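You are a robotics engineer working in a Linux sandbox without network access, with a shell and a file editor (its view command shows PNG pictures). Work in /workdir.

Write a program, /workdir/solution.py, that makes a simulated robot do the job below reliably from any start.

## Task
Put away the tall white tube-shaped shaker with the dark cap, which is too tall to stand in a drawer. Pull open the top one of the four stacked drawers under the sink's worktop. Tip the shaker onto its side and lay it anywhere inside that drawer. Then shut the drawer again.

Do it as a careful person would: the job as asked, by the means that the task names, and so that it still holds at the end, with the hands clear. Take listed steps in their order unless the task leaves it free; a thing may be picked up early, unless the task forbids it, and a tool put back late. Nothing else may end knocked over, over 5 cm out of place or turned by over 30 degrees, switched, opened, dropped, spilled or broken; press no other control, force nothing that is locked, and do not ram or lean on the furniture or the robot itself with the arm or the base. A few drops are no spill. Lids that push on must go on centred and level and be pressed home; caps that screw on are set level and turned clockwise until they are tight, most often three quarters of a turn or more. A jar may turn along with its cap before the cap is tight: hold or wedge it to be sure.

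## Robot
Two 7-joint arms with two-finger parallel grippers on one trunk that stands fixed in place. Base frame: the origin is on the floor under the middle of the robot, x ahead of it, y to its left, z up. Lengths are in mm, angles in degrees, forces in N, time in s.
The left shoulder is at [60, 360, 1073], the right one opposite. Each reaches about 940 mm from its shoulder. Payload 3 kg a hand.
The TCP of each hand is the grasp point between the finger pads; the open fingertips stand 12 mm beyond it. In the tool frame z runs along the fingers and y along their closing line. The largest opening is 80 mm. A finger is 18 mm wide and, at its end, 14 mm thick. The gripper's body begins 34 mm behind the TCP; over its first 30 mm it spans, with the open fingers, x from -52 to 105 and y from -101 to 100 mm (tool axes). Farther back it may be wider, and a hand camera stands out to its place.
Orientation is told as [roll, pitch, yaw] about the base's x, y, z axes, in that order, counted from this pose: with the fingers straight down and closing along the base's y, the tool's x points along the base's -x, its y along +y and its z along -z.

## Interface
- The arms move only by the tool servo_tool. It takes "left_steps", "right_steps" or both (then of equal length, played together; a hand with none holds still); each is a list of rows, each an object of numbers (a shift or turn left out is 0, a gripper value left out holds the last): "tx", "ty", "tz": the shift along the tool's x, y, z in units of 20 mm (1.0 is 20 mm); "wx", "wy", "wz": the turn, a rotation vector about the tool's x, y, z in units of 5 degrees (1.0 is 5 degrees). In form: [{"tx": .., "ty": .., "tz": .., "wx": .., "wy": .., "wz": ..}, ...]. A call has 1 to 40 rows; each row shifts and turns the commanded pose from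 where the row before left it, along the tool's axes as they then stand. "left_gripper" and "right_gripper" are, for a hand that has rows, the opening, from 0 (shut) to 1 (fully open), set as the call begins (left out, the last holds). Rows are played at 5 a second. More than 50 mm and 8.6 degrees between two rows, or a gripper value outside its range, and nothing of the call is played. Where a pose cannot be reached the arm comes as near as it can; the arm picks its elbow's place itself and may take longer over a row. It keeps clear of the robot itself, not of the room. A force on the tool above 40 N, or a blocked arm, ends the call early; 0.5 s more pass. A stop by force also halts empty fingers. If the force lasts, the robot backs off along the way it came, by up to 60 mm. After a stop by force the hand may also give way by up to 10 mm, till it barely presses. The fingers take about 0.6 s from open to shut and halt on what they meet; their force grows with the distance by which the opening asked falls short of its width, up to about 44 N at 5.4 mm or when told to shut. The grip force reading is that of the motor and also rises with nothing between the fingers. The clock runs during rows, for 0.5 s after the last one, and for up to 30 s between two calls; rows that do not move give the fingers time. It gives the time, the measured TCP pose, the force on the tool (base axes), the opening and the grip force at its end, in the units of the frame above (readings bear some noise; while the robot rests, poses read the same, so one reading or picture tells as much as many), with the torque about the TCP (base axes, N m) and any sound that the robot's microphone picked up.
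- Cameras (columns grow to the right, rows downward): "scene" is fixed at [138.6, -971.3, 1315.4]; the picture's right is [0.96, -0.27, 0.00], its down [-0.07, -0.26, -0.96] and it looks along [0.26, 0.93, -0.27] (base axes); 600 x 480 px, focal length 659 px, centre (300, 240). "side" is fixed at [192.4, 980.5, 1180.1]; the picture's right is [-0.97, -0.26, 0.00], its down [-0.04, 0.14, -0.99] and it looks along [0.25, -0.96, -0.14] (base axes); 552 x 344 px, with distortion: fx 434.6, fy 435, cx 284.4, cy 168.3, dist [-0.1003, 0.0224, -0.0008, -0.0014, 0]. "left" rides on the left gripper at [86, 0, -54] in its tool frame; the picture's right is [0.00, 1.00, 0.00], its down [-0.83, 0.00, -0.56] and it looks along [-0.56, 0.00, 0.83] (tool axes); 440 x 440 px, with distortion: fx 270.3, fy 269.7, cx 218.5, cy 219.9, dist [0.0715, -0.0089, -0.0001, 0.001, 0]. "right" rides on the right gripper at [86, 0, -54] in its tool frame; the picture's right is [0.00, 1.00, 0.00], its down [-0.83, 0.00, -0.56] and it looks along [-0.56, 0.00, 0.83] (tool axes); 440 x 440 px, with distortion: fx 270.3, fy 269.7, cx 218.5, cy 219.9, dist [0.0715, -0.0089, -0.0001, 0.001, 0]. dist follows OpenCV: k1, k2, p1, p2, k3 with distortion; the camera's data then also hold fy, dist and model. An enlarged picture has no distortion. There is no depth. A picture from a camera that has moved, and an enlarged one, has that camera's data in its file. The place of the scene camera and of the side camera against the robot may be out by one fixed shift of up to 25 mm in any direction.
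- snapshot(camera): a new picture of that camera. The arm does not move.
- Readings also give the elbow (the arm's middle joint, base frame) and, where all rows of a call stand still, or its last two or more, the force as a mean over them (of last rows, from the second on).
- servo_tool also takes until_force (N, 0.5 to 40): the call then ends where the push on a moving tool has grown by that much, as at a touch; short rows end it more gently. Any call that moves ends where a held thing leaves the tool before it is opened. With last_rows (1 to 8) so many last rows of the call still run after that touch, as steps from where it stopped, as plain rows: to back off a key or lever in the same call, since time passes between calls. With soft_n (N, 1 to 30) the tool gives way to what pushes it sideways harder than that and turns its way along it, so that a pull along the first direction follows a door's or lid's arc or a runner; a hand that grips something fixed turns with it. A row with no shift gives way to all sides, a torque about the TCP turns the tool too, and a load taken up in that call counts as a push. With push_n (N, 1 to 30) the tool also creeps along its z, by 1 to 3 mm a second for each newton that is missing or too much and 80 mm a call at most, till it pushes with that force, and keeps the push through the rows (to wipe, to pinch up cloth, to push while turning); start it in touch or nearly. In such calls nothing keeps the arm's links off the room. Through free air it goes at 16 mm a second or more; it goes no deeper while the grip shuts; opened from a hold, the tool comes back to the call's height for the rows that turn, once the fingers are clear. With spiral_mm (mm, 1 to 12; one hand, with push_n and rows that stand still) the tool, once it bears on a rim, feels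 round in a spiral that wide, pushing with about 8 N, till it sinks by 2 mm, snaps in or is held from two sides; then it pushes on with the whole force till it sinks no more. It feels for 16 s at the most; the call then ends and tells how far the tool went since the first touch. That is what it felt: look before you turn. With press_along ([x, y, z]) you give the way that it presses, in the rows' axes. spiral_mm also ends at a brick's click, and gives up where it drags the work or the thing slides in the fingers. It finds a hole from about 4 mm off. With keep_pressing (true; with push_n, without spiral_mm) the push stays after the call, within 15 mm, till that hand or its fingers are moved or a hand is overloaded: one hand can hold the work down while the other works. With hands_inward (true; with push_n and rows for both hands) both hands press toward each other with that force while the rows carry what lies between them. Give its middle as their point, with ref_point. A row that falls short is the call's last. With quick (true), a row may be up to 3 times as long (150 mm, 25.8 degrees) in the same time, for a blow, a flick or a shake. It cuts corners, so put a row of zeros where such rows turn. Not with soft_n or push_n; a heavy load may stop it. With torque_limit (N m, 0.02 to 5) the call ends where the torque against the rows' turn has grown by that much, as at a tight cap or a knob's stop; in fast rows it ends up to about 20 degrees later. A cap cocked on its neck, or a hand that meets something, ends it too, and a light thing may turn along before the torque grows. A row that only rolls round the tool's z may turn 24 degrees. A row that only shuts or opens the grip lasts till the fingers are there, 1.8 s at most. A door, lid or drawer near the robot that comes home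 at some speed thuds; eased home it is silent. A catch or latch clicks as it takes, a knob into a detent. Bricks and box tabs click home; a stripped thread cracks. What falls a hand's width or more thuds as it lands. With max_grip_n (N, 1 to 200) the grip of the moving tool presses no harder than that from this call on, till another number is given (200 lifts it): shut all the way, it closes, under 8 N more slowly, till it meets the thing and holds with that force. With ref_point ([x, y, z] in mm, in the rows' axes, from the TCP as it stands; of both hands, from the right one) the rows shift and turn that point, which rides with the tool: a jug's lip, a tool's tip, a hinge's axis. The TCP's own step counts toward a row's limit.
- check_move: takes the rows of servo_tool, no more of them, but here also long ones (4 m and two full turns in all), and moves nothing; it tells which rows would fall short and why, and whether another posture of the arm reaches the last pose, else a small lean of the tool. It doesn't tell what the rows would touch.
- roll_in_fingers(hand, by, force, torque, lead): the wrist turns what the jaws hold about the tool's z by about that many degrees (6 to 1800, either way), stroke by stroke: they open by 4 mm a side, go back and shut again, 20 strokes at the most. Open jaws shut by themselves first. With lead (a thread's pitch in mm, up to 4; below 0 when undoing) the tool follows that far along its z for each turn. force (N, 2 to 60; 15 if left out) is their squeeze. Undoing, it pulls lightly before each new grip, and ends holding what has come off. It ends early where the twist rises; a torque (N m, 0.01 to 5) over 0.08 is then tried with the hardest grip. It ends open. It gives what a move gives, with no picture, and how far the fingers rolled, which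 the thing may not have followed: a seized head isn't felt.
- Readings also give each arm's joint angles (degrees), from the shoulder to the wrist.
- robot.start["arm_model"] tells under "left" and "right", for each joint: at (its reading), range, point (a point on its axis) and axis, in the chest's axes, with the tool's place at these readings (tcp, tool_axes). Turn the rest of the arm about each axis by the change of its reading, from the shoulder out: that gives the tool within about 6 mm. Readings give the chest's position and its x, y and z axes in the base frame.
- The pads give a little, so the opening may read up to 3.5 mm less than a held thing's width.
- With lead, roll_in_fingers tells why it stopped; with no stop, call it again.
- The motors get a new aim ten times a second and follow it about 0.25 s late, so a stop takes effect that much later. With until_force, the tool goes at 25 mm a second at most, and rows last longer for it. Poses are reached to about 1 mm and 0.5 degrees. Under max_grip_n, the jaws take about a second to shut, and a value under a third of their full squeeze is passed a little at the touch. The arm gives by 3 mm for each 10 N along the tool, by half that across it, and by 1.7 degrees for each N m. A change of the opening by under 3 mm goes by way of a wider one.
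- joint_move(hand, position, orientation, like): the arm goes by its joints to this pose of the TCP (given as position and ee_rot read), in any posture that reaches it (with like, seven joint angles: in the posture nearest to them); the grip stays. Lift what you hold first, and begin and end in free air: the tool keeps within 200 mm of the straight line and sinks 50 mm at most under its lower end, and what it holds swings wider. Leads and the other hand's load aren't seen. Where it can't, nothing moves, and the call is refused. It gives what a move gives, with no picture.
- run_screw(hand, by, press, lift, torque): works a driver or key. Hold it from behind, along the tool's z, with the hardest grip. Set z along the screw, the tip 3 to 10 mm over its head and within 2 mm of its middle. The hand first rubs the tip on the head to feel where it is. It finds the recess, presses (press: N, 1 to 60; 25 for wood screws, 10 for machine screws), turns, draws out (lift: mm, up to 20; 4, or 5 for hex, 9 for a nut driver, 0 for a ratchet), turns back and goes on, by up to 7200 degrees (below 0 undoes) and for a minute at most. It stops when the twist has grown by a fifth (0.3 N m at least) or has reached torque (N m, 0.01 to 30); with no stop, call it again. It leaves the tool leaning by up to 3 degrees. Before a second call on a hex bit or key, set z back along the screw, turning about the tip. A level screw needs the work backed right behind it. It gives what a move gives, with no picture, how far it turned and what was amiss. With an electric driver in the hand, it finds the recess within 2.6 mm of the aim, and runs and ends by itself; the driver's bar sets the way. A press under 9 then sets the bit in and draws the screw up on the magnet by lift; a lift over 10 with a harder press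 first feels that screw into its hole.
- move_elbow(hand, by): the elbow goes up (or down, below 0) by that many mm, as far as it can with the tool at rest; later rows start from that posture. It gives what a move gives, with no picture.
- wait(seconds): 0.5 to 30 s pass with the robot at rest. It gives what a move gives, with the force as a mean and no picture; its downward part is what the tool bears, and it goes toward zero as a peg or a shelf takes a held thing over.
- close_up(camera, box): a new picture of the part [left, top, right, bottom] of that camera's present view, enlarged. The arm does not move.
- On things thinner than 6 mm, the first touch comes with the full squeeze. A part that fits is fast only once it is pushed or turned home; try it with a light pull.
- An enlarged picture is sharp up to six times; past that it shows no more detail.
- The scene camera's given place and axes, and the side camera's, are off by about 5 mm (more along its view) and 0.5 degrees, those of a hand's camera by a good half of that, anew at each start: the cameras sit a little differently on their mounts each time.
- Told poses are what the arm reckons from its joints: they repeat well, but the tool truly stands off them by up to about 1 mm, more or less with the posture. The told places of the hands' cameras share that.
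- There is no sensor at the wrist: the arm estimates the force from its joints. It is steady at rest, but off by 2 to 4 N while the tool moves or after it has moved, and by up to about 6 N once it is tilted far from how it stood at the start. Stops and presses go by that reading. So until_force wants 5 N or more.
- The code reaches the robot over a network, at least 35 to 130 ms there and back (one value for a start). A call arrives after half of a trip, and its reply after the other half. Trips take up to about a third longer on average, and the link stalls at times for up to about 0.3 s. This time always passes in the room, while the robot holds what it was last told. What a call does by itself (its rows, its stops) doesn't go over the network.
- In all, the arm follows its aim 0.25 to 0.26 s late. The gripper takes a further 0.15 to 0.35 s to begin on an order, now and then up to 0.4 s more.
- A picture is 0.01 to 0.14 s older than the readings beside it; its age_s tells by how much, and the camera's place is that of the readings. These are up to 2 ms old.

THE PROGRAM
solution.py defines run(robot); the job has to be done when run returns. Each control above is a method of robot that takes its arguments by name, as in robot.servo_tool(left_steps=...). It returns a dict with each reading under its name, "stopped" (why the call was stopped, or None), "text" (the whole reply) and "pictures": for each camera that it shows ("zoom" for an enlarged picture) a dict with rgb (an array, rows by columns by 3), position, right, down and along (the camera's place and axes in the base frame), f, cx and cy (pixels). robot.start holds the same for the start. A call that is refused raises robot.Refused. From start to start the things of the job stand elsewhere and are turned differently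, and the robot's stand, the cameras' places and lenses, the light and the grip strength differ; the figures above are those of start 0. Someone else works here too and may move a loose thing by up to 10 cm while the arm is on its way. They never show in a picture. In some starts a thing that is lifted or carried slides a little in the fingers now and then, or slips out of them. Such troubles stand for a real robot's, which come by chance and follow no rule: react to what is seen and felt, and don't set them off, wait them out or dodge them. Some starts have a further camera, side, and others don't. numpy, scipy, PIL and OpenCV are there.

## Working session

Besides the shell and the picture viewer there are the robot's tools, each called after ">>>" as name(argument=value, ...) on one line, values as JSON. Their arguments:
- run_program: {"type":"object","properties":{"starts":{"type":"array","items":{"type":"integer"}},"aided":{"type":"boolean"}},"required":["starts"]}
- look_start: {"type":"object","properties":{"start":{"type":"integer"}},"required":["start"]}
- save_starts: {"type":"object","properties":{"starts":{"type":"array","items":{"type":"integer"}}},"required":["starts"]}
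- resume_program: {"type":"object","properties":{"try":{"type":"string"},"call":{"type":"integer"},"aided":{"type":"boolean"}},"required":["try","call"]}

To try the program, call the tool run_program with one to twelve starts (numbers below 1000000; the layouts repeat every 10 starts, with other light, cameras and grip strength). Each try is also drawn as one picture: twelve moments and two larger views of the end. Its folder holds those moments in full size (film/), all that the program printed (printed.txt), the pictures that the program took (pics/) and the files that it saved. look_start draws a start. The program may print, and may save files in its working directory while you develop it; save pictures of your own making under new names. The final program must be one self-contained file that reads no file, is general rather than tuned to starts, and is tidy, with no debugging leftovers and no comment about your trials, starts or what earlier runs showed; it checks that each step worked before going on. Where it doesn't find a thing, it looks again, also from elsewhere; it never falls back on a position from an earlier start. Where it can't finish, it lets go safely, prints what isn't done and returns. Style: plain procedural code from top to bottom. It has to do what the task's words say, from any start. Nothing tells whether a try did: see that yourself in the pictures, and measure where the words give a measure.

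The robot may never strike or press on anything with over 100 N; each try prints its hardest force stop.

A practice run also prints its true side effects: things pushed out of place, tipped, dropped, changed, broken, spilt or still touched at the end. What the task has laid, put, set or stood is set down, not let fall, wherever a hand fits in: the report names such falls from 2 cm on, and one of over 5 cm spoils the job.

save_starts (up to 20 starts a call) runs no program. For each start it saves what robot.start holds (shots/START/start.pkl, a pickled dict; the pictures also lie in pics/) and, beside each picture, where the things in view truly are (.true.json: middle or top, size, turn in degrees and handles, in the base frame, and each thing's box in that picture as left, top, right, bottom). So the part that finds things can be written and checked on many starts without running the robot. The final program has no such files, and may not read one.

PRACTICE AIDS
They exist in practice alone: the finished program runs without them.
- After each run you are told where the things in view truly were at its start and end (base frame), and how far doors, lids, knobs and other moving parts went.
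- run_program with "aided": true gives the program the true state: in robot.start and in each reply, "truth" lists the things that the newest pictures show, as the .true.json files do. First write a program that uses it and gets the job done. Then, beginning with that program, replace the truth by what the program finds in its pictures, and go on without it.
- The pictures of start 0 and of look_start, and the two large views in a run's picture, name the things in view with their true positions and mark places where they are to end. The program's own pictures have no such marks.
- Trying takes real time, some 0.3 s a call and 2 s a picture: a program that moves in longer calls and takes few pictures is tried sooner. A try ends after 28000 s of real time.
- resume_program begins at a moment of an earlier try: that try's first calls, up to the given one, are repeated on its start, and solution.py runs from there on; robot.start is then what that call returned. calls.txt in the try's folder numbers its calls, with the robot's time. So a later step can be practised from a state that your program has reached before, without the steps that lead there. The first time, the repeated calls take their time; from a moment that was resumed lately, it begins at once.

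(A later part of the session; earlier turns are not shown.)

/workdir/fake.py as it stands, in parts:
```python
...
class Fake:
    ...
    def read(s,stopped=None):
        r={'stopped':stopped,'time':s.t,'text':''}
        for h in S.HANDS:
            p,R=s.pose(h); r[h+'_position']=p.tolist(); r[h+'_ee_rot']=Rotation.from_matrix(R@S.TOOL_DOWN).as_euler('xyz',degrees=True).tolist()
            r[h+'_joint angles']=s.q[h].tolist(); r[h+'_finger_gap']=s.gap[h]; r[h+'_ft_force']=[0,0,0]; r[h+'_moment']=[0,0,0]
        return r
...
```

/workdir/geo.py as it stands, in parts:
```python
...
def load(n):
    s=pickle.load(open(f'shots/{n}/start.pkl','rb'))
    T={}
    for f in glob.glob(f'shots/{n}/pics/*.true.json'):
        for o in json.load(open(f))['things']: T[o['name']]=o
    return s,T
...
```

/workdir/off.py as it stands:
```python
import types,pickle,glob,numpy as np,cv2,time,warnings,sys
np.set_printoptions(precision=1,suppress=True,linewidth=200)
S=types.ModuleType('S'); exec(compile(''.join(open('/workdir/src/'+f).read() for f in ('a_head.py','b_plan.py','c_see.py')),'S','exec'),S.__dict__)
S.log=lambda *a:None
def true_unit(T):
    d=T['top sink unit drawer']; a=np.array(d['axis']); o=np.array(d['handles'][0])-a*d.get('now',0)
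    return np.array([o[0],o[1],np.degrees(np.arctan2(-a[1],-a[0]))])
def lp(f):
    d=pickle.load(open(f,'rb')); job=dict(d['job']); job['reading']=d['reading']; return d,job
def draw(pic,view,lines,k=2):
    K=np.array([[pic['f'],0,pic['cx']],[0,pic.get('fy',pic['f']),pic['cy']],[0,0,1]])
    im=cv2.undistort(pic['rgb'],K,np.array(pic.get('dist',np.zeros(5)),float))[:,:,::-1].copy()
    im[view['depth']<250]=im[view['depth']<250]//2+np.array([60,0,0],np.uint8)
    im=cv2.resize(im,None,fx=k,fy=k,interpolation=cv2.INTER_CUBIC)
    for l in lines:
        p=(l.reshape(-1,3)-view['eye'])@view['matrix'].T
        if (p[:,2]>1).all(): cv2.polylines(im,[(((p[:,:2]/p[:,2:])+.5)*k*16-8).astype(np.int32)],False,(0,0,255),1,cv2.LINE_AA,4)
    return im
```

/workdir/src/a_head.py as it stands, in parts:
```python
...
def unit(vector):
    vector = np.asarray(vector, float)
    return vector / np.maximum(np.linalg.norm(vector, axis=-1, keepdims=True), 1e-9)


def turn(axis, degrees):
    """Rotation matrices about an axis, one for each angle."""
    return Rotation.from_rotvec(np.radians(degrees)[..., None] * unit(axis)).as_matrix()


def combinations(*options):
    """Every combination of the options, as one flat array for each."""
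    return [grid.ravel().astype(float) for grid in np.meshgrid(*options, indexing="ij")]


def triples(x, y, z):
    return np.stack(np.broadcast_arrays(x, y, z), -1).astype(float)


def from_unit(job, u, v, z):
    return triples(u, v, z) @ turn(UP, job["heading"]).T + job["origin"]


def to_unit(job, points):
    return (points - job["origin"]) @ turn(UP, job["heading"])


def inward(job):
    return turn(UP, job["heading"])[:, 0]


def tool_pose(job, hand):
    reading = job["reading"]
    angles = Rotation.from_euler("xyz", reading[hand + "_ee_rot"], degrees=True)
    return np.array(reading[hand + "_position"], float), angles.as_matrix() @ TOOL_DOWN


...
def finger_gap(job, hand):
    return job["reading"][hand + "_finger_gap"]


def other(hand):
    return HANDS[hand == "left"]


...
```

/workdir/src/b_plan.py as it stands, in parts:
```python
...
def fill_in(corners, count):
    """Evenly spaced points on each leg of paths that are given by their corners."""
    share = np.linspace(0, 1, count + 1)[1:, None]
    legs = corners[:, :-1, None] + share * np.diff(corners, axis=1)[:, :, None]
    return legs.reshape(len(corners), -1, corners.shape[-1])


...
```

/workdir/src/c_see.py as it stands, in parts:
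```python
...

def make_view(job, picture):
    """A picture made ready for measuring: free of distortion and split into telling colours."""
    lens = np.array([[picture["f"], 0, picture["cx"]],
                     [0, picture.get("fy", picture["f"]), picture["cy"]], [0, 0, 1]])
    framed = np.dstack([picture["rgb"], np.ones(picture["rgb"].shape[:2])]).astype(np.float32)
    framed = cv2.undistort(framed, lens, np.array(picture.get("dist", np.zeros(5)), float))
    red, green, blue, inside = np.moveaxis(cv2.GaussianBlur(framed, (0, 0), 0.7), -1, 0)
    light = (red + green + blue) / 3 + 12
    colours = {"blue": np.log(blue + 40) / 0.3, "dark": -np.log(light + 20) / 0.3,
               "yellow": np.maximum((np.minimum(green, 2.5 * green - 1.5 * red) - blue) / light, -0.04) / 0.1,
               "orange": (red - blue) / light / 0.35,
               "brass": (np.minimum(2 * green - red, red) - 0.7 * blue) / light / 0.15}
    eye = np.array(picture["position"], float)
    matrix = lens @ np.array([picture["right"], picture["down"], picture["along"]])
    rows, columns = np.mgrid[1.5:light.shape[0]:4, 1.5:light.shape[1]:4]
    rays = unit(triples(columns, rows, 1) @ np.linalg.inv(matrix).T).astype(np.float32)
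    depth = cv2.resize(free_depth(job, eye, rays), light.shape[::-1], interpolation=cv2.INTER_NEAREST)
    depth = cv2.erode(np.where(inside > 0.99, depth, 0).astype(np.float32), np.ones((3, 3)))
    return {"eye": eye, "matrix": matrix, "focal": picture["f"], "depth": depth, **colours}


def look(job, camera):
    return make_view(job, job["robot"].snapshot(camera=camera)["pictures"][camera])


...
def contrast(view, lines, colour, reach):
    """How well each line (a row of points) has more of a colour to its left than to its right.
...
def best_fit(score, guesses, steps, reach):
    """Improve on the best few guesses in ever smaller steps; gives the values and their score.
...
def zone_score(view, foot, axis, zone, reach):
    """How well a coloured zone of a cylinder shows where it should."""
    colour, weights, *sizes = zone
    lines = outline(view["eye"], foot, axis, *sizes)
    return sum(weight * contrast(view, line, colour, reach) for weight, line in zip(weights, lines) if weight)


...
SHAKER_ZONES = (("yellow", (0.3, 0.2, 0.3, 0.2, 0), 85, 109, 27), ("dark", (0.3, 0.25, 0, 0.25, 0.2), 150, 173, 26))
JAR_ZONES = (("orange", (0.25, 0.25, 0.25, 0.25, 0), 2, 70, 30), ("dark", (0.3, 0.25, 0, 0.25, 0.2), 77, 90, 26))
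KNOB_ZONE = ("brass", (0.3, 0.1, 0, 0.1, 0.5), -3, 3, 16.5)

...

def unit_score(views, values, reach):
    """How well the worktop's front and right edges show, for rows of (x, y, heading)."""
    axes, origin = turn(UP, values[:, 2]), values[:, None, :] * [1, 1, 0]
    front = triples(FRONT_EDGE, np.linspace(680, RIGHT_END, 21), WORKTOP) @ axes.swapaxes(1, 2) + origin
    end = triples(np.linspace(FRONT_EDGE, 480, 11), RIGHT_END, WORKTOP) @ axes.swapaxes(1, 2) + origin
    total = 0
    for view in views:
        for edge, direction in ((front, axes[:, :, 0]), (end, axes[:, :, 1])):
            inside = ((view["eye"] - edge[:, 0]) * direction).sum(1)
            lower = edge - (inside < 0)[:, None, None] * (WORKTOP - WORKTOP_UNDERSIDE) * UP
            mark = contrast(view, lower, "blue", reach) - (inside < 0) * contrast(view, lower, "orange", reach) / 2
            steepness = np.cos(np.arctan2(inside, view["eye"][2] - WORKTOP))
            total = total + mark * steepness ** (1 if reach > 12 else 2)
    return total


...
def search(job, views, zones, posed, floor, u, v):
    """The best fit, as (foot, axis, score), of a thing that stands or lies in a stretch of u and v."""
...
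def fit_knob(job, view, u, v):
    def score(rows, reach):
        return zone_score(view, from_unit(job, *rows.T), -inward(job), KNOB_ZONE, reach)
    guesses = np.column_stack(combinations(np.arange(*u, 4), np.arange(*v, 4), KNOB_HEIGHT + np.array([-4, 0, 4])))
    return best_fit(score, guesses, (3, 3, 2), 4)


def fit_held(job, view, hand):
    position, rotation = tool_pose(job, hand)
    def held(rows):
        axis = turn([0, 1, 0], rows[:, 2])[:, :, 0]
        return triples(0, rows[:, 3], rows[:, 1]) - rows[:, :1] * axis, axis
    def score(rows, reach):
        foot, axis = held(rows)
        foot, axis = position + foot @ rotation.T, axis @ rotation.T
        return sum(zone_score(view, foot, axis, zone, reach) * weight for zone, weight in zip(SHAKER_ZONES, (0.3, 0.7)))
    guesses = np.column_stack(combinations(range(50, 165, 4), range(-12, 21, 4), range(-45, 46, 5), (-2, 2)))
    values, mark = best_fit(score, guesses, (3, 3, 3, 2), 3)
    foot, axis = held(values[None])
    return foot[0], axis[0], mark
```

View /workdir/v/a.png

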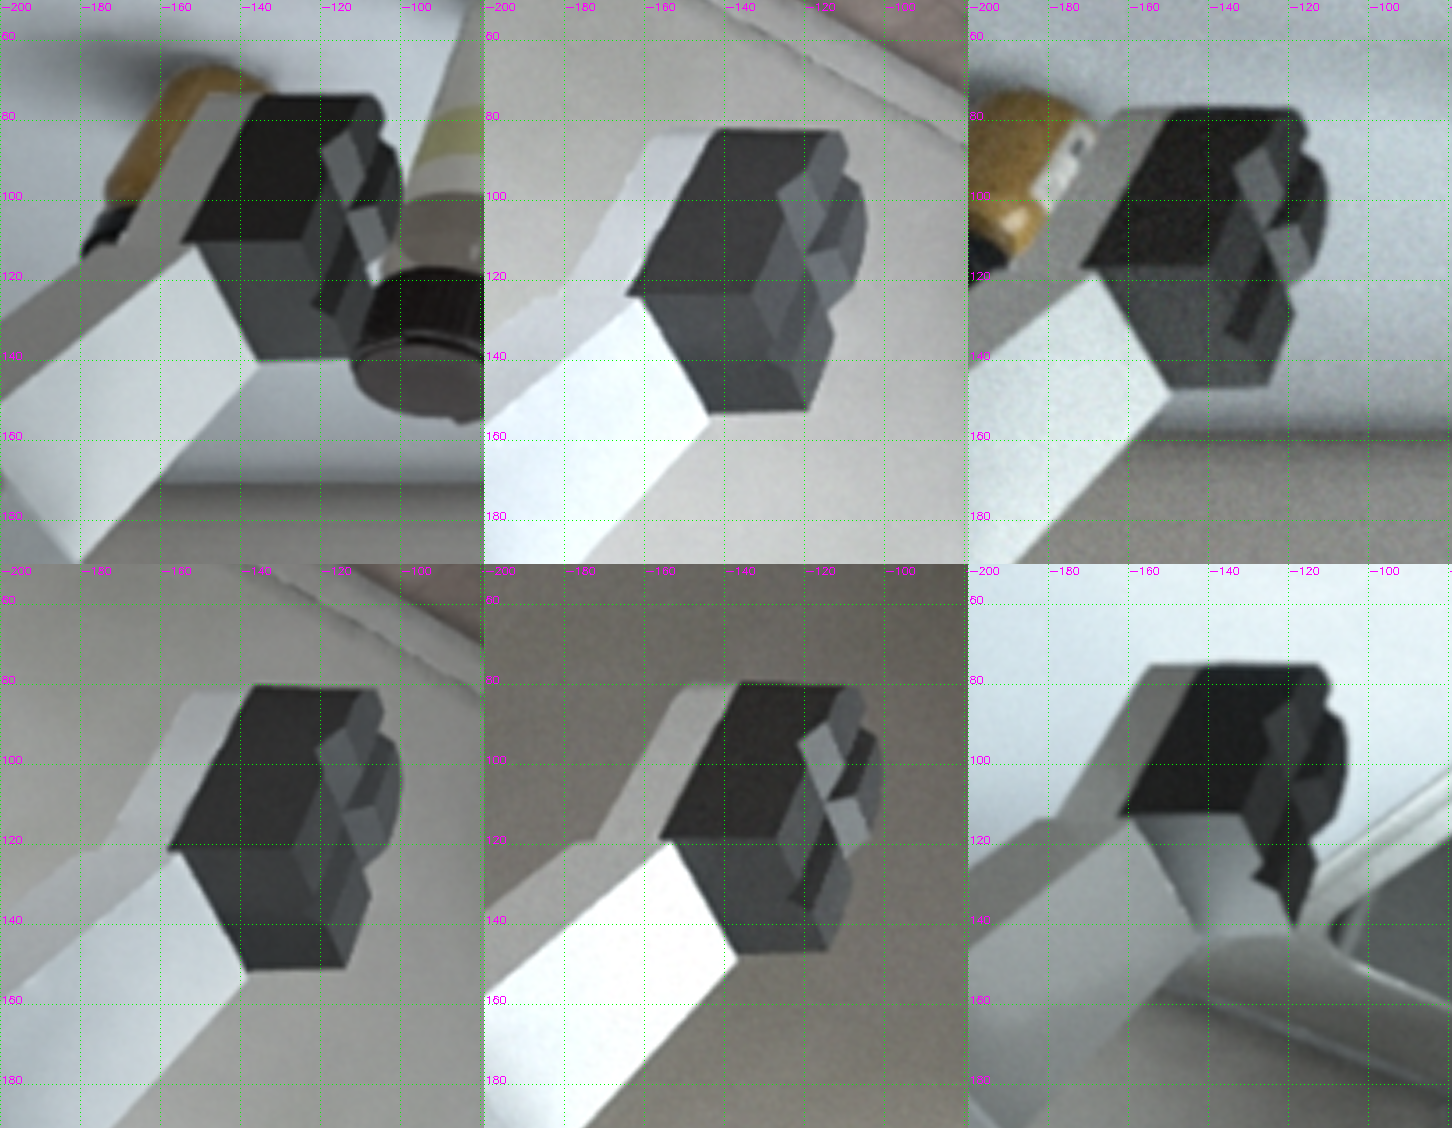

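```bash
cd /workdir && python3 - <<'EOF'
s=open('src/c_see.py').read()
s=s.replace('''def make_view(job, picture):''','''def make_view(job, picture, camera):''')
s=s.replace('''    eye = np.array(picture["position"], float)
''','''    eye = np.array(picture["position"], float)
    if camera in job["camera shift"]:
        eye += tool_pose(job, camera)[1] @ job["camera shift"][camera]
''')
s=s.replace('''["pictures"][camera])''','''["pictures"][camera], camera)''')
s=s.replace('''def unit_score(''','''def calibrate_camera(job, hand, view):
    """Correct the place of a hand's camera by where it sees the dark pads of the open fingers."""
    view = {**view, "depth": np.full_like(view["depth"], 1e5)}
    position, rotation = tool_pose(job, hand)
    pad = fill_in(np.array([PAD_OUTLINE]), 5)[0] - [0, finger_gap(job, hand) / 2, 0]

    def score(shifts, reach):
        return sum(contrast(view, position + (line - shifts[:, None]) @ rotation.T, "dark", reach)
                   for line in (pad, pad[::-1] * [1, -1, 1])) / 2

    shift, mark = best_fit(score, np.column_stack(combinations(*[np.arange(-8, 9)] * 3)), (1, 1, 1), 1)
    if mark > 0.35:
        job["camera shift"][hand] = shift
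    return shift, mark


def unit_score(''')
s=s.replace("KNOB_ZONE = ","PAD_OUTLINE = ((9, 1.5, 9), (9, -8.4, 9), (9, -8.4, -6.6), (-9, -7.5, -6.6))\nKNOB_ZONE = ")
open('src/c_see.py','w').write(s)
s=open('off.py').read()
s=s.replace("job['reading']=d['reading'];","job['reading']=d['reading']; job.setdefault('camera shift',{});")
open('off.py','w').write(s)
EOF
cat > t9.py <<'EOF'
from off import *
A=[];SD=[]
for r in sorted(glob.glob('runs/00[567]_*')):
    out=[]
    for h in S.HANDS:
        L=[]
        for f in sorted(glob.glob(r+'/*survey_'+h+'*')+glob.glob(r+'/*knob_'+h+'*')):
            d,j=lp(f); j['camera shift']={}; L.append(np.hstack(S.calibrate_camera(j,h,S.make_view(j,d['pic'],h))))
        L=np.array(L); m=np.median(L,0); A.append(m); out+=[m[:3],abs(L-m).max(0)[:3],'%.2f'%L[:,3].min(),'|']
    print(r[-7:],*out)
np.set_printoptions(precision=2);print(np.mean(A,0),np.std(A,0))
EOF
python3 t9.py
```

```text
_start0 [-0.1 -0.7 -2.9] [0.4 0.4 0.2] 0.79 | [-1.9 -0.1  2.6] [0.7 0.5 0.6] 0.62 |
_start1 [-2.9 -0.9 -4.1] [0.5 0.3 0.4] 0.65 | [-2.7 -1.1 -0.4] [0.7 1.4 0.5] 0.68 |
_start2 [-3.4 -0.5 -0.1] [1.1 0.5 0.9] 0.67 | [-2.3  0.2  1.6] [0.3 0.2 0.2] 0.82 |
_start3 [-0.1 -0.8 -2.5] [1.3 1.5 0.9] 0.64 | [-3.  -1.3  4.6] [0.3 0.3 0.1] 0.75 |
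_start4 [1.3 0.9 0.4] [1.5 0.6 0.8] 0.70 | [0.3 0.1 1.1] [0.2 0.1 0.2] 0.76 |
_start5 [-4.5  0.9  1.1] [0.3 0.4 0.4] 0.61 | [ 0.4  2.4 -3.5] [0.3 0.1 0.4] 0.85 |
_start6 [-0.9  3.3  3.6] [0.2 0.1 0.2] 0.86 | [ 0.5 -0.2 -1.6] [0.8 0.5 1.1] 0.62 |
_start7 [ 1.4 -2.   2.6] [0.5 0.7 0.5] 0.73 | [-1.2 -1.  -2.1] [0.3 0.3 0.2] 0.75 |
_start8 [-3.5 -0.4  2.6] [5.5 4.5 5.1] 0.61 | [-3.1 -1.  -5. ] [0.7 1.1 0.4] 0.67 |
_start9 [ 0.4 -2.2 -1.3] [0.2 0.7 0.2] 0.78 | [ 0.8  0.5 -1.8] [0.8 0.4 0.5] 0.65 |
start10 [-2.1 -1.4  0.5] [1.  0.8 0.4] 0.65 | [-0.9  0.3 -2.1] [0.3 0.2 0. ] 0.76 |
start11 [-4.1  2.3  1.4] [0.3 0.4 0.6] 0.61 | [-0.7  1.1 -2.8] [0.6 1.4 0.5] 0.65 |
start12 [-1.1  1.2  2.7] [1.  1.1 0.5] 0.62 | [ 2.4  0.7 -1.4] [0.3 0.4 0.2] 0.82 |
start13 [ 0.2  1.  -2. ] [0.5 1.1 0.6] 0.63 | [-1.5  0.8 -3.1] [0.1 0.2 0.1] 0.82 |
start14 [ 2.5  0.5 -3.1] [1.2 1.1 0.9] 0.71 | [ 0.1 -1.2 -0.8] [0.3 0.1 0.5] 0.79 |
start15 [-4.6 -1.3  2.7] [1.1 0.6 0.9] 0.62 | [-2.7 -2.   0.8] [0.2 0.4 0.1] 0.82 |
start16 [3.7 0.7 1.5] [0.3 0.4 0.2] 0.84 | [-2.6 -3.1  0.5] [0.7 0.6 1.3] 0.62 |
start17 [ 1.2  0.1 -2.1] [0.9 0.7 0.7] 0.69 | [-0.7  0.6 -3.8] [0.2 0.2 0.3] 0.73 |
start18 [-1.1  2.  -1.7] [1.1 0.8 1.2] 0.58 | [-1.9 -0.6  1.6] [0.2 1.2 0.4] 0.67 |
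start19 [-0.9 -1.3  0.2] [0.4 0.5 0.3] 0.76 | [-6.2  1.   2.9] [1.  0.4 0.5] 0.67 |
[-1.14 -0.06 -0.32  0.79] [2.09 1.34 2.39 0.04]
```

```bash
cd /workdir && python3 - <<'EOF'
s=open('src/c_see.py').read()
s=s.replace("((9, 1.5, 9), (9, -8.4, 9), (9, -8.4, -6.6), (-9, -7.5, -6.6))","((10, 1.5, 9.3), (10, -8.4, 9.3), (10, -8.4, -6.3), (-8, -7.5, -6.3))")
a=s.index("def fit_held")
s=s[:a]+'''def fit_held(job, views, hand, before):
    """How the shaker sits in the fingers, as (foot, axis, score); a small change from before is likelier."""
    position, rotation = tool_pose(job, hand)
    pitch = -np.degrees(np.arctan2(before[1][2], before[1][0]))
    height = -before[0] @ before[1]
    offset = (before[0] + height * before[1]) @ np.cross(before[1], [0, 1, 0])

    def held(changes):
        axes = turn([0, 1, 0], pitch + changes[:, 2])
        return np.einsum("nij,nj->ni", axes, triples(-height - changes[:, 0], 0, offset + changes[:, 1])), axes[:, :, 0]

    def score(changes, reach):
        foot, axis = held(changes)
        foot, axis = position + foot @ rotation.T, axis @ rotation.T
        mark = sum(zone_score(view, foot, axis, zone, reach) * weight
                   for view, zone_weights in zip(views, ((0.3, 0.7), (0.2, 0.2))) for zone, weight in zip(SHAKER_ZONES, zone_weights))
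        return mark - np.abs(changes) @ [0.001, 0.005, 0.005]

    guesses = np.column_stack(combinations(range(-60, 61, 4), range(-15, 16, 3), range(-48, 49, 4)))
    changes, mark = best_fit(score, guesses, (3, 3, 3), 3)
    foot, axis = held(changes[None])
    return foot[0], axis[0], mark
'''
open('src/c_see.py','w').write(s)
EOF
cat >> off.py <<'EOF'
import os
def shifts(r):
    if os.path.exists(r+'/cal.npy'): return dict(zip(S.HANDS,np.load(r+'/cal.npy')))
    o={}
    for h in S.HANDS:
        L=[]
        for f in sorted(glob.glob(r+'/*survey_'+h+'*')+glob.glob(r+'/*knob_'+h+'*'))[:3]:
            d,j=lp(f); j['camera shift']={}; L.append(S.calibrate_camera(j,h,S.make_view(j,d['pic'],h))[0])
        o[h]=np.median(L,0)
    np.save('/workdir/v/cal_'+os.path.basename(r)+'.npy',list(o.values())); return o
_sh=shifts
def shifts(r):
    f='/workdir/v/cal_'+os.path.basename(r)+'.npy'
    return dict(zip(S.HANDS,np.load(f))) if os.path.exists(f) else _sh(r)
def lv(f):
    d,j=lp(f); j['camera shift']=shifts(os.path.dirname(f)); return d,j,S.make_view(j,d['pic'],d['cam'])
EOF
cat > t8.py <<'EOF'
from off import *
E=[];H=[]
for r in sorted(glob.glob('runs/00[567]_*')):
    out=[];t=time.time()
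    fs=sorted(glob.glob(r+'/*near*')); hand=fs[0].split('_')[-1][:-4]
    for f in fs[:3]:
        d,j,v=lv(f); c=np.array(d['truth']['garlic powder shaker']['centre']); p,R=S.tool_pose(j,hand)
        u0,v0,_=S.to_unit(j,c); ft,a,m=S.search(j,[v],S.SHAKER_ZONES,S.standing,910,(u0-130,u0+130),(v0-130,v0+130)); e=((ft-c)*[1,1,0])@R; out+=[e[1:],'%.2f'%m]; E.append(e)
    before=((ft-p)@R,a@R)
    ls=sorted(glob.glob(r+'/*log_'+hand+'*')); lo=sorted(glob.glob(r+'/*log_'+S.other(hand)+'*'))
    d,j,v=lv(ls[0]); d2,j2,v2=lv(lo[0]); p,R=S.tool_pose(j,hand); T=d2['truth']
    c,tp=[np.array(T[n]['centre']) for n in ('garlic powder shaker','garlic shaker cap')]; ax=S.unit(tp-c)
    for vs in ([v],[v,v2]):
        ft,a,m=S.fit_held(j,vs,hand,before); e=np.hstack([(ft+84*a-(c-p)@R)[::2],np.degrees(np.arcsin(a[2])-np.arcsin((ax@R)[2]))]); out+=['|',e,'%.2f'%m]; H.append(e)
    print(r[-7:],*out,'%.1fs'%(time.time()-t))
E=np.array(E).reshape(-1,3,3);print(np.mean(E,0).ravel(),np.std(E,0).ravel());H=np.array(H).reshape(-1,6);print(H.mean(0),H.std(0))
K=[]
for f in sorted(glob.glob('runs/00[567]_*/*knob*')):
    d,j,v=lv(f); T=d['truth']['top sink unit drawer']; k=S.to_unit(j,np.array(T['handles'][0]))
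    val,m=S.fit_knob(j,v,(k[0]-41,k[0]+42),(-41,42)); K.append(np.hstack([val-k,m*10]))
    if m<0.45 or abs(val-k).max()>3.5: print(f[5:],val-k,'%.2f'%m)
print(len(K),np.mean(K,0),np.std(K,0))
EOF
python3 t8.py
```

```text
_start0 [-1.6 -0.7] 0.83 [-1.5  0.3] 0.81 [-0.4  1.5] 0.23 | [ 1.2  2.  -2.4] 0.64 | [ 1.2  2.  -2.4] 0.64 0.9s
_start1 [-0.4 -4.3] 0.78 [-0.7 -2.1] 0.86 [-0.1 -1.2] 0.73 | [-0.7 -0.1 -0.6] 0.68 | [-0.7 -0.3 -0.4] 0.68 0.9s
_start2 [ 0.  -2.5] 0.71 [-0.1 -1.9] 0.87 [-0.3 -0.8] 0.60 | [ 1.9 -2.8 -0.4] 0.49 | [ 1.9 -2.8 -0.4] 0.56 0.8s
_start3 [0.1 0.6] 0.77 [-0.  -0.3] 0.79 [ 0.4 -0.9] 0.65 | [ 0.6 -2.1  1. ] 0.53 | [ 0.6 -2.1  1. ] 0.53 0.9s
_start4 [0.3 0.8] 0.74 [ 0.3 -0.3] 0.87 [ 0.3 -1.1] 0.54 | [-0.3 -0.7  0.4] 0.46 | [-0.3 -0.7  0.4] 0.46 0.9s
_start5 [-0.5 -3.5] 0.85 [-0.3 -1.9] 0.70 [-0.  -1.4] 0.51 | [-5.9 -2.5  5.5] 0.47 | [-5.9 -2.5  5.5] 0.60 0.9s
_start6 [ 2.1 -2.1] 0.76 [ 2.4 -1.7] 0.75 [ 2.4 -1.6] 0.49 | [ 1.1 -3.6  0.3] 0.46 | [ 1.1 -3.6  0.3] 0.46 0.9s
_start7 [-0.8 -3.6] 0.87 [-0.8 -2.2] 0.87 [-0.4 -0.9] 0.46 | [1.2 0.4 0.3] 0.57 | [0.6 0.2 0.6] 0.60 0.9s
_start8 [-0.  -2.9] 0.85 [-0.1 -2.1] 0.84 [-0.2 -1.8] 0.19 | [ 2.6 -2.9  2.4] 0.45 | [ 2.5 -2.9  2.4] 0.60 0.8s
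_start9 [-1.  -1.2] 0.90 [-1.1 -1.2] 0.89 [-1.3 -0.9] 0.60 | [ 2.  -3.4 -0.1] 0.55 | [ 2.  -3.4 -0.1] 0.55 0.8s
start10 [-1.6  0.4] 0.81 [-1.6 -1.4] 0.85 [-1.4 -0.7] 0.54 | [-1.  -1.9  1.9] 0.36 | [-1.  -1.9  1.9] 0.36 0.8s
start11 [-0.2 -0.6] 0.82 [-0.8 -0.4] 0.85 [ 0.7 -0.9] 0.57 | [ 1.8 -1.9 -0.7] 0.49 | [ 1.8 -1.9 -0.7] 0.49 0.8s
start12 [-0.8 -2.8] 0.90 [-0.3 -2. ] 0.88 [ 0.  -1.1] 0.54 | [ 1.4  2.6 -2. ] 0.46 | [-0.6 -1.4  1.4] 0.61 0.8s
start13 [-0.5 -0.4] 0.80 [-0.2 -2.3] 0.86 [-0.3 -1.1] 0.60 | [-1.6 -1.1  0.8] 0.57 | [-1.6 -1.1  0.8] 0.57 0.8s
start14 [ 0. -5.] 0.90 [ 0.2 -1.8] 0.89 [ 0.2 -1.3] 0.65 | [ 0.6 -1.6  0.8] 0.62 | [ 0.6 -1.6  0.8] 0.62 0.8s
start15 [-0.2 -3.3] 0.90 [-0.7 -2.4] 0.88 [-0.4 -1.7] 0.52 | [-5.9 -1.7  4. ] 0.39 | [ -2.6 -12.9   9. ] 0.45 0.8s
start16 [-0.7  0.6] 0.87 [-0.5  0.9] 0.89 [-0.4 -0.5] 0.60 | [-0.  -2.   1.5] 0.51 | [-0.  -2.   1.5] 0.63 0.8s
start17 [ 0.8 -1.2] 0.90 [ 0.7 -1.6] 0.88 [ 0.7 -0.9] 0.65 | [-1.9 -1.6  0.8] 0.68 | [-1.9 -1.6  0.8] 0.68 0.8s
start18 [ 0.2 -2.9] 0.86 [ 1.  -2.1] 0.82 [ 0.3 -1.4] 0.20 | [  5.8  12.9 -13.7] 0.46 | [ 3.6 -8.5  7. ] 0.55 0.8s
start19 [ 0.4 -0.6] 0.78 [0.3 0.1] 0.72 [-0.2 -1.1] 0.49 | [ 0.3 -2.5  0.9] 0.73 | [ 0.3 -2.5  0.9] 0.73 0.8s
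[-0.  -0.2 -1.8 -0.  -0.2 -1.3 -0.  -0.  -1. ] [0.1 0.8 1.7 0.1 0.9 1.  0.1 0.8 0.7]
[ 0.2 -0.7  0.   0.1 -2.6  1.5] [2.6 3.5 3.6 2.  3.1 2.6]
005_start0/03_knob_right.pkl [ 6.2  1.  -7.6] 0.72
005_start0/17_knob_right.pkl [ 4.4  0.4 -5.8] 0.74
006_start1/03_knob_right.pkl [ 3.5 -3.7 -3.4] 0.78
006_start1/18_knob_left.pkl [ 2.3 -0.  -6.6] 0.69
006_start2/03_knob_left.pkl [ 7.2 -2.7 -4.9] 0.79
006_start3/03_knob_left.pkl [ 6.2  0.6 -6.5] 0.74
006_start3/04_knob_left.pkl [-1.5  5.1  1.4] 0.52
006_start3/18_knob_left.pkl [-0.3  3.4 -7.4] 0.58
006_start3/19_knob_left.pkl [ 4.7  0.4 -4.4] 0.74
006_start4/03_knob_left.pkl [-4.8 -0.9 -1.4] 0.78
006_start4/04_knob_left.pkl [ 2.  -5.4 -8.3] 0.56
006_start4/18_knob_left.pkl [ 1.5 -3.1 -9. ] 0.47
006_start4/19_knob_left.pkl [-3.7  0.3 -1.6] 0.67
006_start5/03_knob_left.pkl [ 8.4 -3.9 -5.6] 0.72
006_start6/03_knob_right.pkl [12.6  1.  -4.1] 0.85
006_start6/17_knob_right.pkl [ 4.2  0.7 -2.2] 0.89
006_start7/03_knob_left.pkl [5.8 1.3 4.1] 0.68
006_start7/04_knob_left.pkl [-0.2 -6.  -8.6] 0.58
006_start7/18_knob_left.pkl [-1.3 -4.2 -4.2] 0.47
006_start7/19_knob_left.pkl [6.  1.2 4.3] 0.70
006_start8/03_knob_right.pkl [ 6.4 -2.6 -4.9] 0.82
006_start8/04_knob_left.pkl [4.6 1.3 1.9] 0.78
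006_start8/18_knob_left.pkl [ 4.  -0.1  0.6] 0.81
006_start9/03_knob_right.pkl [-3.6 -0.2 -1.6] 0.73
007_start10/18_knob_left.pkl [ 2.6  0.7 -4.9] 0.58
007_start11/03_knob_right.pkl [ 4.  -5.6 -4.7] 0.82
007_start11/18_knob_left.pkl [ 2.9 -1.4 -4.3] 0.69
007_start11/19_knob_right.pkl [ 1.1 -2.9 -3.6] 0.77
007_start12/03_knob_left.pkl [ 5.2 -1.6 -4.9] 0.72
007_start12/17_knob_left.pkl [ 4.4 -1.1 -3.1] 0.67
007_start13/03_knob_left.pkl [ 5.3  0.4 -6.4] 0.70
007_start13/04_knob_left.pkl [-2.6  2.3 -5.9] 0.53
007_start13/18_knob_left.pkl [-28.3  -2.   -6.3] 0.15
007_start14/03_knob_left.pkl [-3.6 -1.8 -0.9] 0.74
007_start14/04_knob_left.pkl [ 1.2 -5.2 -7.2] 0.57
007_start14/18_knob_left.pkl [ 0.7 -6.2 -8. ] 0.36
007_start14/19_knob_left.pkl [-5.6 -2.1 -1.2] 0.70
007_start15/03_knob_left.pkl [ 4.7 -2.  -4.1] 0.68
007_start16/03_knob_right.pkl [12.   1.9 -4.4] 0.76
007_start16/17_knob_right.pkl [ 4.9 -0.3 -1.1] 0.88
007_start17/03_knob_left.pkl [9.5 0.3 6.5] 0.67
007_start17/04_knob_left.pkl [ 1.4 -6.3 -9. ] 0.59
007_start17/18_knob_left.pkl [ 0.7 -5.8 -8.2] 0.47
007_start17/19_knob_left.pkl [-5.6 -1.2 -2.1] 0.72
007_start18/03_knob_right.pkl [ 7.6 -3.8 -7. ] 0.78
007_start18/04_knob_left.pkl [ 4.6 -0.5  2. ] 0.81
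007_start18/18_knob_left.pkl [13.1 -3.9  5.2] 0.77
007_start19/17_knob_right.pkl [ 4.7 -1.1  2. ] 0.83
59 [ 2.  -1.2 -3.   6.9] [5.8 2.4 3.7 1.3]
```

```bash
cd /workdir && cat > t7.py <<'EOF'
from off import *
E=[]
for r in sorted(glob.glob('runs/00[567]_*')):
    ds=[lv(f) for f in sorted(glob.glob(r+'/0[12]_survey*'))]; T=ds[1][0]['truth']; tr=true_unit(T); j=ds[0][1]; t=time.time()
    views=[S.make_view({**j,'origin':None},d['pic'],d['cam']) for d,j,_ in ds]; out=[]
    import geo
    s,_=geo.load(int(r.split('start')[1])); js={**j,'reading':s,'origin':None}; v0=[S.make_view(js,s['pictures'][h],h) for h in S.HANDS]
    for vs in (views,views+v0):
        G=tr+np.c_[tuple(S.combinations(range(-83,84,10),range(-83,84,10),np.arange(-4.3,4.4,1)))]
        val,sc=S.best_fit(lambda x,r:S.unit_score(vs,x,r),G,(8,8,1),10); e=val-tr; e[:2]=e[:2]@S.turn(S.UP,tr[2])[:2,:2]; E.append(e)
        out+=[e,'%.2f'%sc]
    print(r[-7:],*out)
np.set_printoptions(precision=2);E=np.array(E).reshape(-1,6);print(np.mean(E,0),np.std(E,0))
K=[]
for rad in (15.5,16.5):
  K=[]
  for f in sorted(glob.glob('runs/00[567]_*/*knob*')):
    if '13/18' in f: continue
    d,j,v=lv(f); T=d['truth']['top sink unit drawer']; k=S.to_unit(j,np.array(T['handles'][0]))
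    Z=("brass", (0.3, 0.1, 0, 0.1, 0.5), -3, 3, rad)
    val,m=S.best_fit(lambda x,r:S.zone_score(v,S.from_unit(j,x[:,0],x[:,1],796),-S.inward(j),Z,r),np.c_[tuple(S.combinations(np.arange(-41,42,4)+k[0],range(-41,42,4)))],(3,3),4)
    K.append(np.hstack([val-k[:2],m*10,(v['eye'][2]-796)]))
  K=np.array(K);print(rad,np.mean(K,0),np.std(K,0),abs(K).max(0),K[:,2].min())
print(K[np.argsort(K[:,3])].T.round().astype(int))
EOF
python3 t7.py
```

```text
_start0 [ 2.2  2.7 -0.1] 2.98 [ 1.4  2.7 -0.2] 4.57
_start1 [-0.9  1.   0. ] 2.93 [ 0.9  2.3 -0. ] 4.57
_start2 [-0.5 -0.9  0.1] 2.36 [0.1 0.6 0. ] 3.09
_start3 [-1.5  2.  -0.1] 2.58 [-0.1  2.4  0.1] 3.85
_start4 [2.3 2.3 0.1] 2.86 [2.3 2.4 0.1] 4.48
_start5 [-1.9 -3.4  0. ] 2.35 [-1.3 -2.4  0.1] 3.24
_start6 [-4.7  2.1 -0.2] 2.15 [-1.8  2.9 -0.1] 3.77
_start7 [ 1.9 -0.8  0.1] 2.59 [ 2.3 -0.2 -0. ] 4.66
_start8 [ 4.3 -1.2 -0.1] 1.95 [ 3.1 -0.9 -0.2] 3.23
_start9 [ 0.9 -4.3 -0. ] 2.74 [ 1.2 -3.1 -0.1] 4.20
start10 [0.7 2.4 0. ] 2.95 [0.7 1.7 0.1] 4.82
start11 [-0.3 -1.  -0.1] 2.94 [-0.4 -0.7 -0.1] 4.72
start12 [-1.3 -1.4  0. ] 2.48 [-1.  -1.6  0.1] 3.47
start13 [-0.7  0.6  0.1] 3.00 [ 0.6 -0.2  0.1] 4.69
start14 [ 1.1  1.8 -0. ] 3.13 [ 2.6  2.5 -0.2] 4.50
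start15 [ 0.1  2.8 -0.2] 2.24 [ 1.2  2.6 -0.1] 3.31
start16 [-1.2 -1.9 -0.1] 2.20 [-0.5 -1.2 -0.1] 3.52
start17 [-0.5  2.8  0.1] 3.05 [ 0.3  2.3 -0.1] 4.34
start18 [ 2.4 -1.8 -0. ] 2.74 [ 2.1 -1.7  0. ] 3.55
start19 [ 2.3 -2.8  0.1] 2.62 [ 2.2 -0.9  0. ] 4.53
[ 0.24  0.05 -0.01  0.8   0.46 -0.03] [1.96 2.22 0.1  1.35 1.93 0.1 ]
15.5 [-1.46 -0.27  6.92 46.85] [ 1.79  1.32  1.09 73.3 ] [  6.91   3.38   8.97 142.12] 3.556334972381592
16.5 [-0.18 -0.    5.92 46.85] [ 3.36  1.29  1.49 73.3 ] [ 16.43   4.26   8.61 142.12] 3.073730945587158
[[ -1   0   0   0  -2  -2  -2  -3  -1  -2  -3  -2   0   0  -3   0   4   3   5   3   2   1  -2  -4  -3   2   0  -2  -1   1  14   1   0  -1  16   1  -2  -2   0   0  -1  -1   0  -2  -2  -1  -2  -3  -2
   -1   0  -2  -1  -1  -2  -3  -1   0]
 [  0   0   1   1   0   0  -1  -1   1   0  -1   0   0   0  -1  -2   0  -1   0   0   1   1   0   1   1   0  -1  -1   1  -2  -3   0   0   0  -4   1   0   3   1   0   1  -1  -1   0  -1   1   0   0   0
    0   0   0   0   0  -1   1   4   3]
 [  8   8   8   8   9   8   7   7   7   7   7   7   7   7   7   6   7   7   7   9   6   8   7   5   6   7   3   5   4   4   3   6   4   6   3   5   5   4   6   7   4   6   6   5   4   5   7   5   7
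    4   4   4   5   5   4   5   5   5]
 [-68 -68 -65 -62 -62 -60 -60 -60 -59 -59 -59 -59 -59 -56 -56 -26 -23  -2   1  42  44  44  49  52  52  57  70  70  71  72  72  73  73  73  75  76 104 104 105 106 106 115 115 117 117 117 118 118 119
  121 121 121 121 122 122 142 142 142]]
```

```bash
cd /workdir && cat > t10.py <<'EOF'
from off import *
import geo
A=[]
for n in range(20):
    s,T=geo.load(n)
    for h in S.HANDS:
        p=s['pictures'][h]; P,R=S.tool_pose({'reading':s},h); A.append(np.hstack([(p['position']-P)@R,100*np.array(p['along'])@R,p['f']]))
print(np.min(A,0),np.max(A,0))
def opening(j,views):
    def score(rows,reach):
        v=np.linspace(-280,280,15)
        back=S.from_unit(j,S.FACE_BACK-rows,v,S.FACE_TOP)
        return sum(S.contrast(w,back,'orange',reach) for w in views)
    return S.best_fit(score,np.arange(0,480,4.)[:,None],(4,),5)
for r in sorted(glob.glob('runs/00[567]_*'))[::2]:
    fs=sorted(glob.glob(r+'/*survey*')); out=[]; t=time.time()
    for k in (2,4,6):
        if k>=len(fs): continue
        ds=[lv(f) for f in fs[k:k+2]]; j=ds[0][1]; T=ds[1][0]['truth']; views=[x[2] for x in ds]
        o,m=opening(j,[S.make_view({**j,'opening':0.},d['pic'],d['cam']) for d,j,_ in ds]); out+=['| open',round(T['top sink unit drawer']['now']),round(o[0]),'%.2f'%m]
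        if k==6: continue
        out+=['%.2f'%S.search(j,views,S.SHAKER_ZONES,p,z,u,v)[2] for p,z,u,v in ((S.standing,910,(0,570),(-300,450)),(S.lying,910,(0,570),(-300,450)),(S.lying,760,(80-j['opening'],120),(-230,231)))]
    print(r[-7:],*out,'%.0fs'%(time.time()-t))
EOF
python3 t10.py
```

```text
[ 85.3  -0.7 -54.7 -56.4  -0.2  82.6 270.3] [ 86.9   0.6 -52.7 -56.    0.2  82.8 270.3]
_start0 | open 330 329 1.04 0.85 0.40 0.23 | open 330 330 1.07 0.21 0.30 1.57 | open 0 58 1.81 7s
_start2 | open 299 327 0.94 1.13 0.38 0.19 | open 299 322 1.44 0.17 0.40 1.05 | open 0 59 1.25 7s
_start4 | open 298 297 1.11 1.40 0.27 0.20 | open 298 298 1.68 0.18 0.26 1.39 | open 0 58 1.47 7s
_start6 | open 298 303 1.65 1.25 0.36 0.27 | open 298 303 1.64 0.31 0.45 1.45 | open 0 63 1.87 7s
_start8 | open 253 254 1.02 0.88 0.40 0.17 | open 253 255 1.11 0.24 0.29 1.49 | open 0 54 0.98 7s
start10 | open 299 301 1.34 1.07 0.33 0.25 | open 299 301 1.88 0.16 0.29 1.34 | open 0 59 1.71 7s
start12 | open 298 319 0.93 1.27 0.42 0.21 | open 298 301 1.38 0.26 0.44 0.93 | open 0 62 1.64 7s
start14 | open 300 301 0.78 1.30 0.39 0.20 | open 300 301 1.40 0.24 0.39 1.49 | open 0 59 1.67 7s
start16 | open 298 301 1.63 1.28 0.39 0.25 | open 298 300 1.59 0.31 0.46 1.39 | open 0 60 1.88 7s
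start18 | open 253 256 0.94 0.81 0.39 0.19 | open 253 256 1.05 0.28 0.33 1.41 | open 0 58 0.98 7s
```

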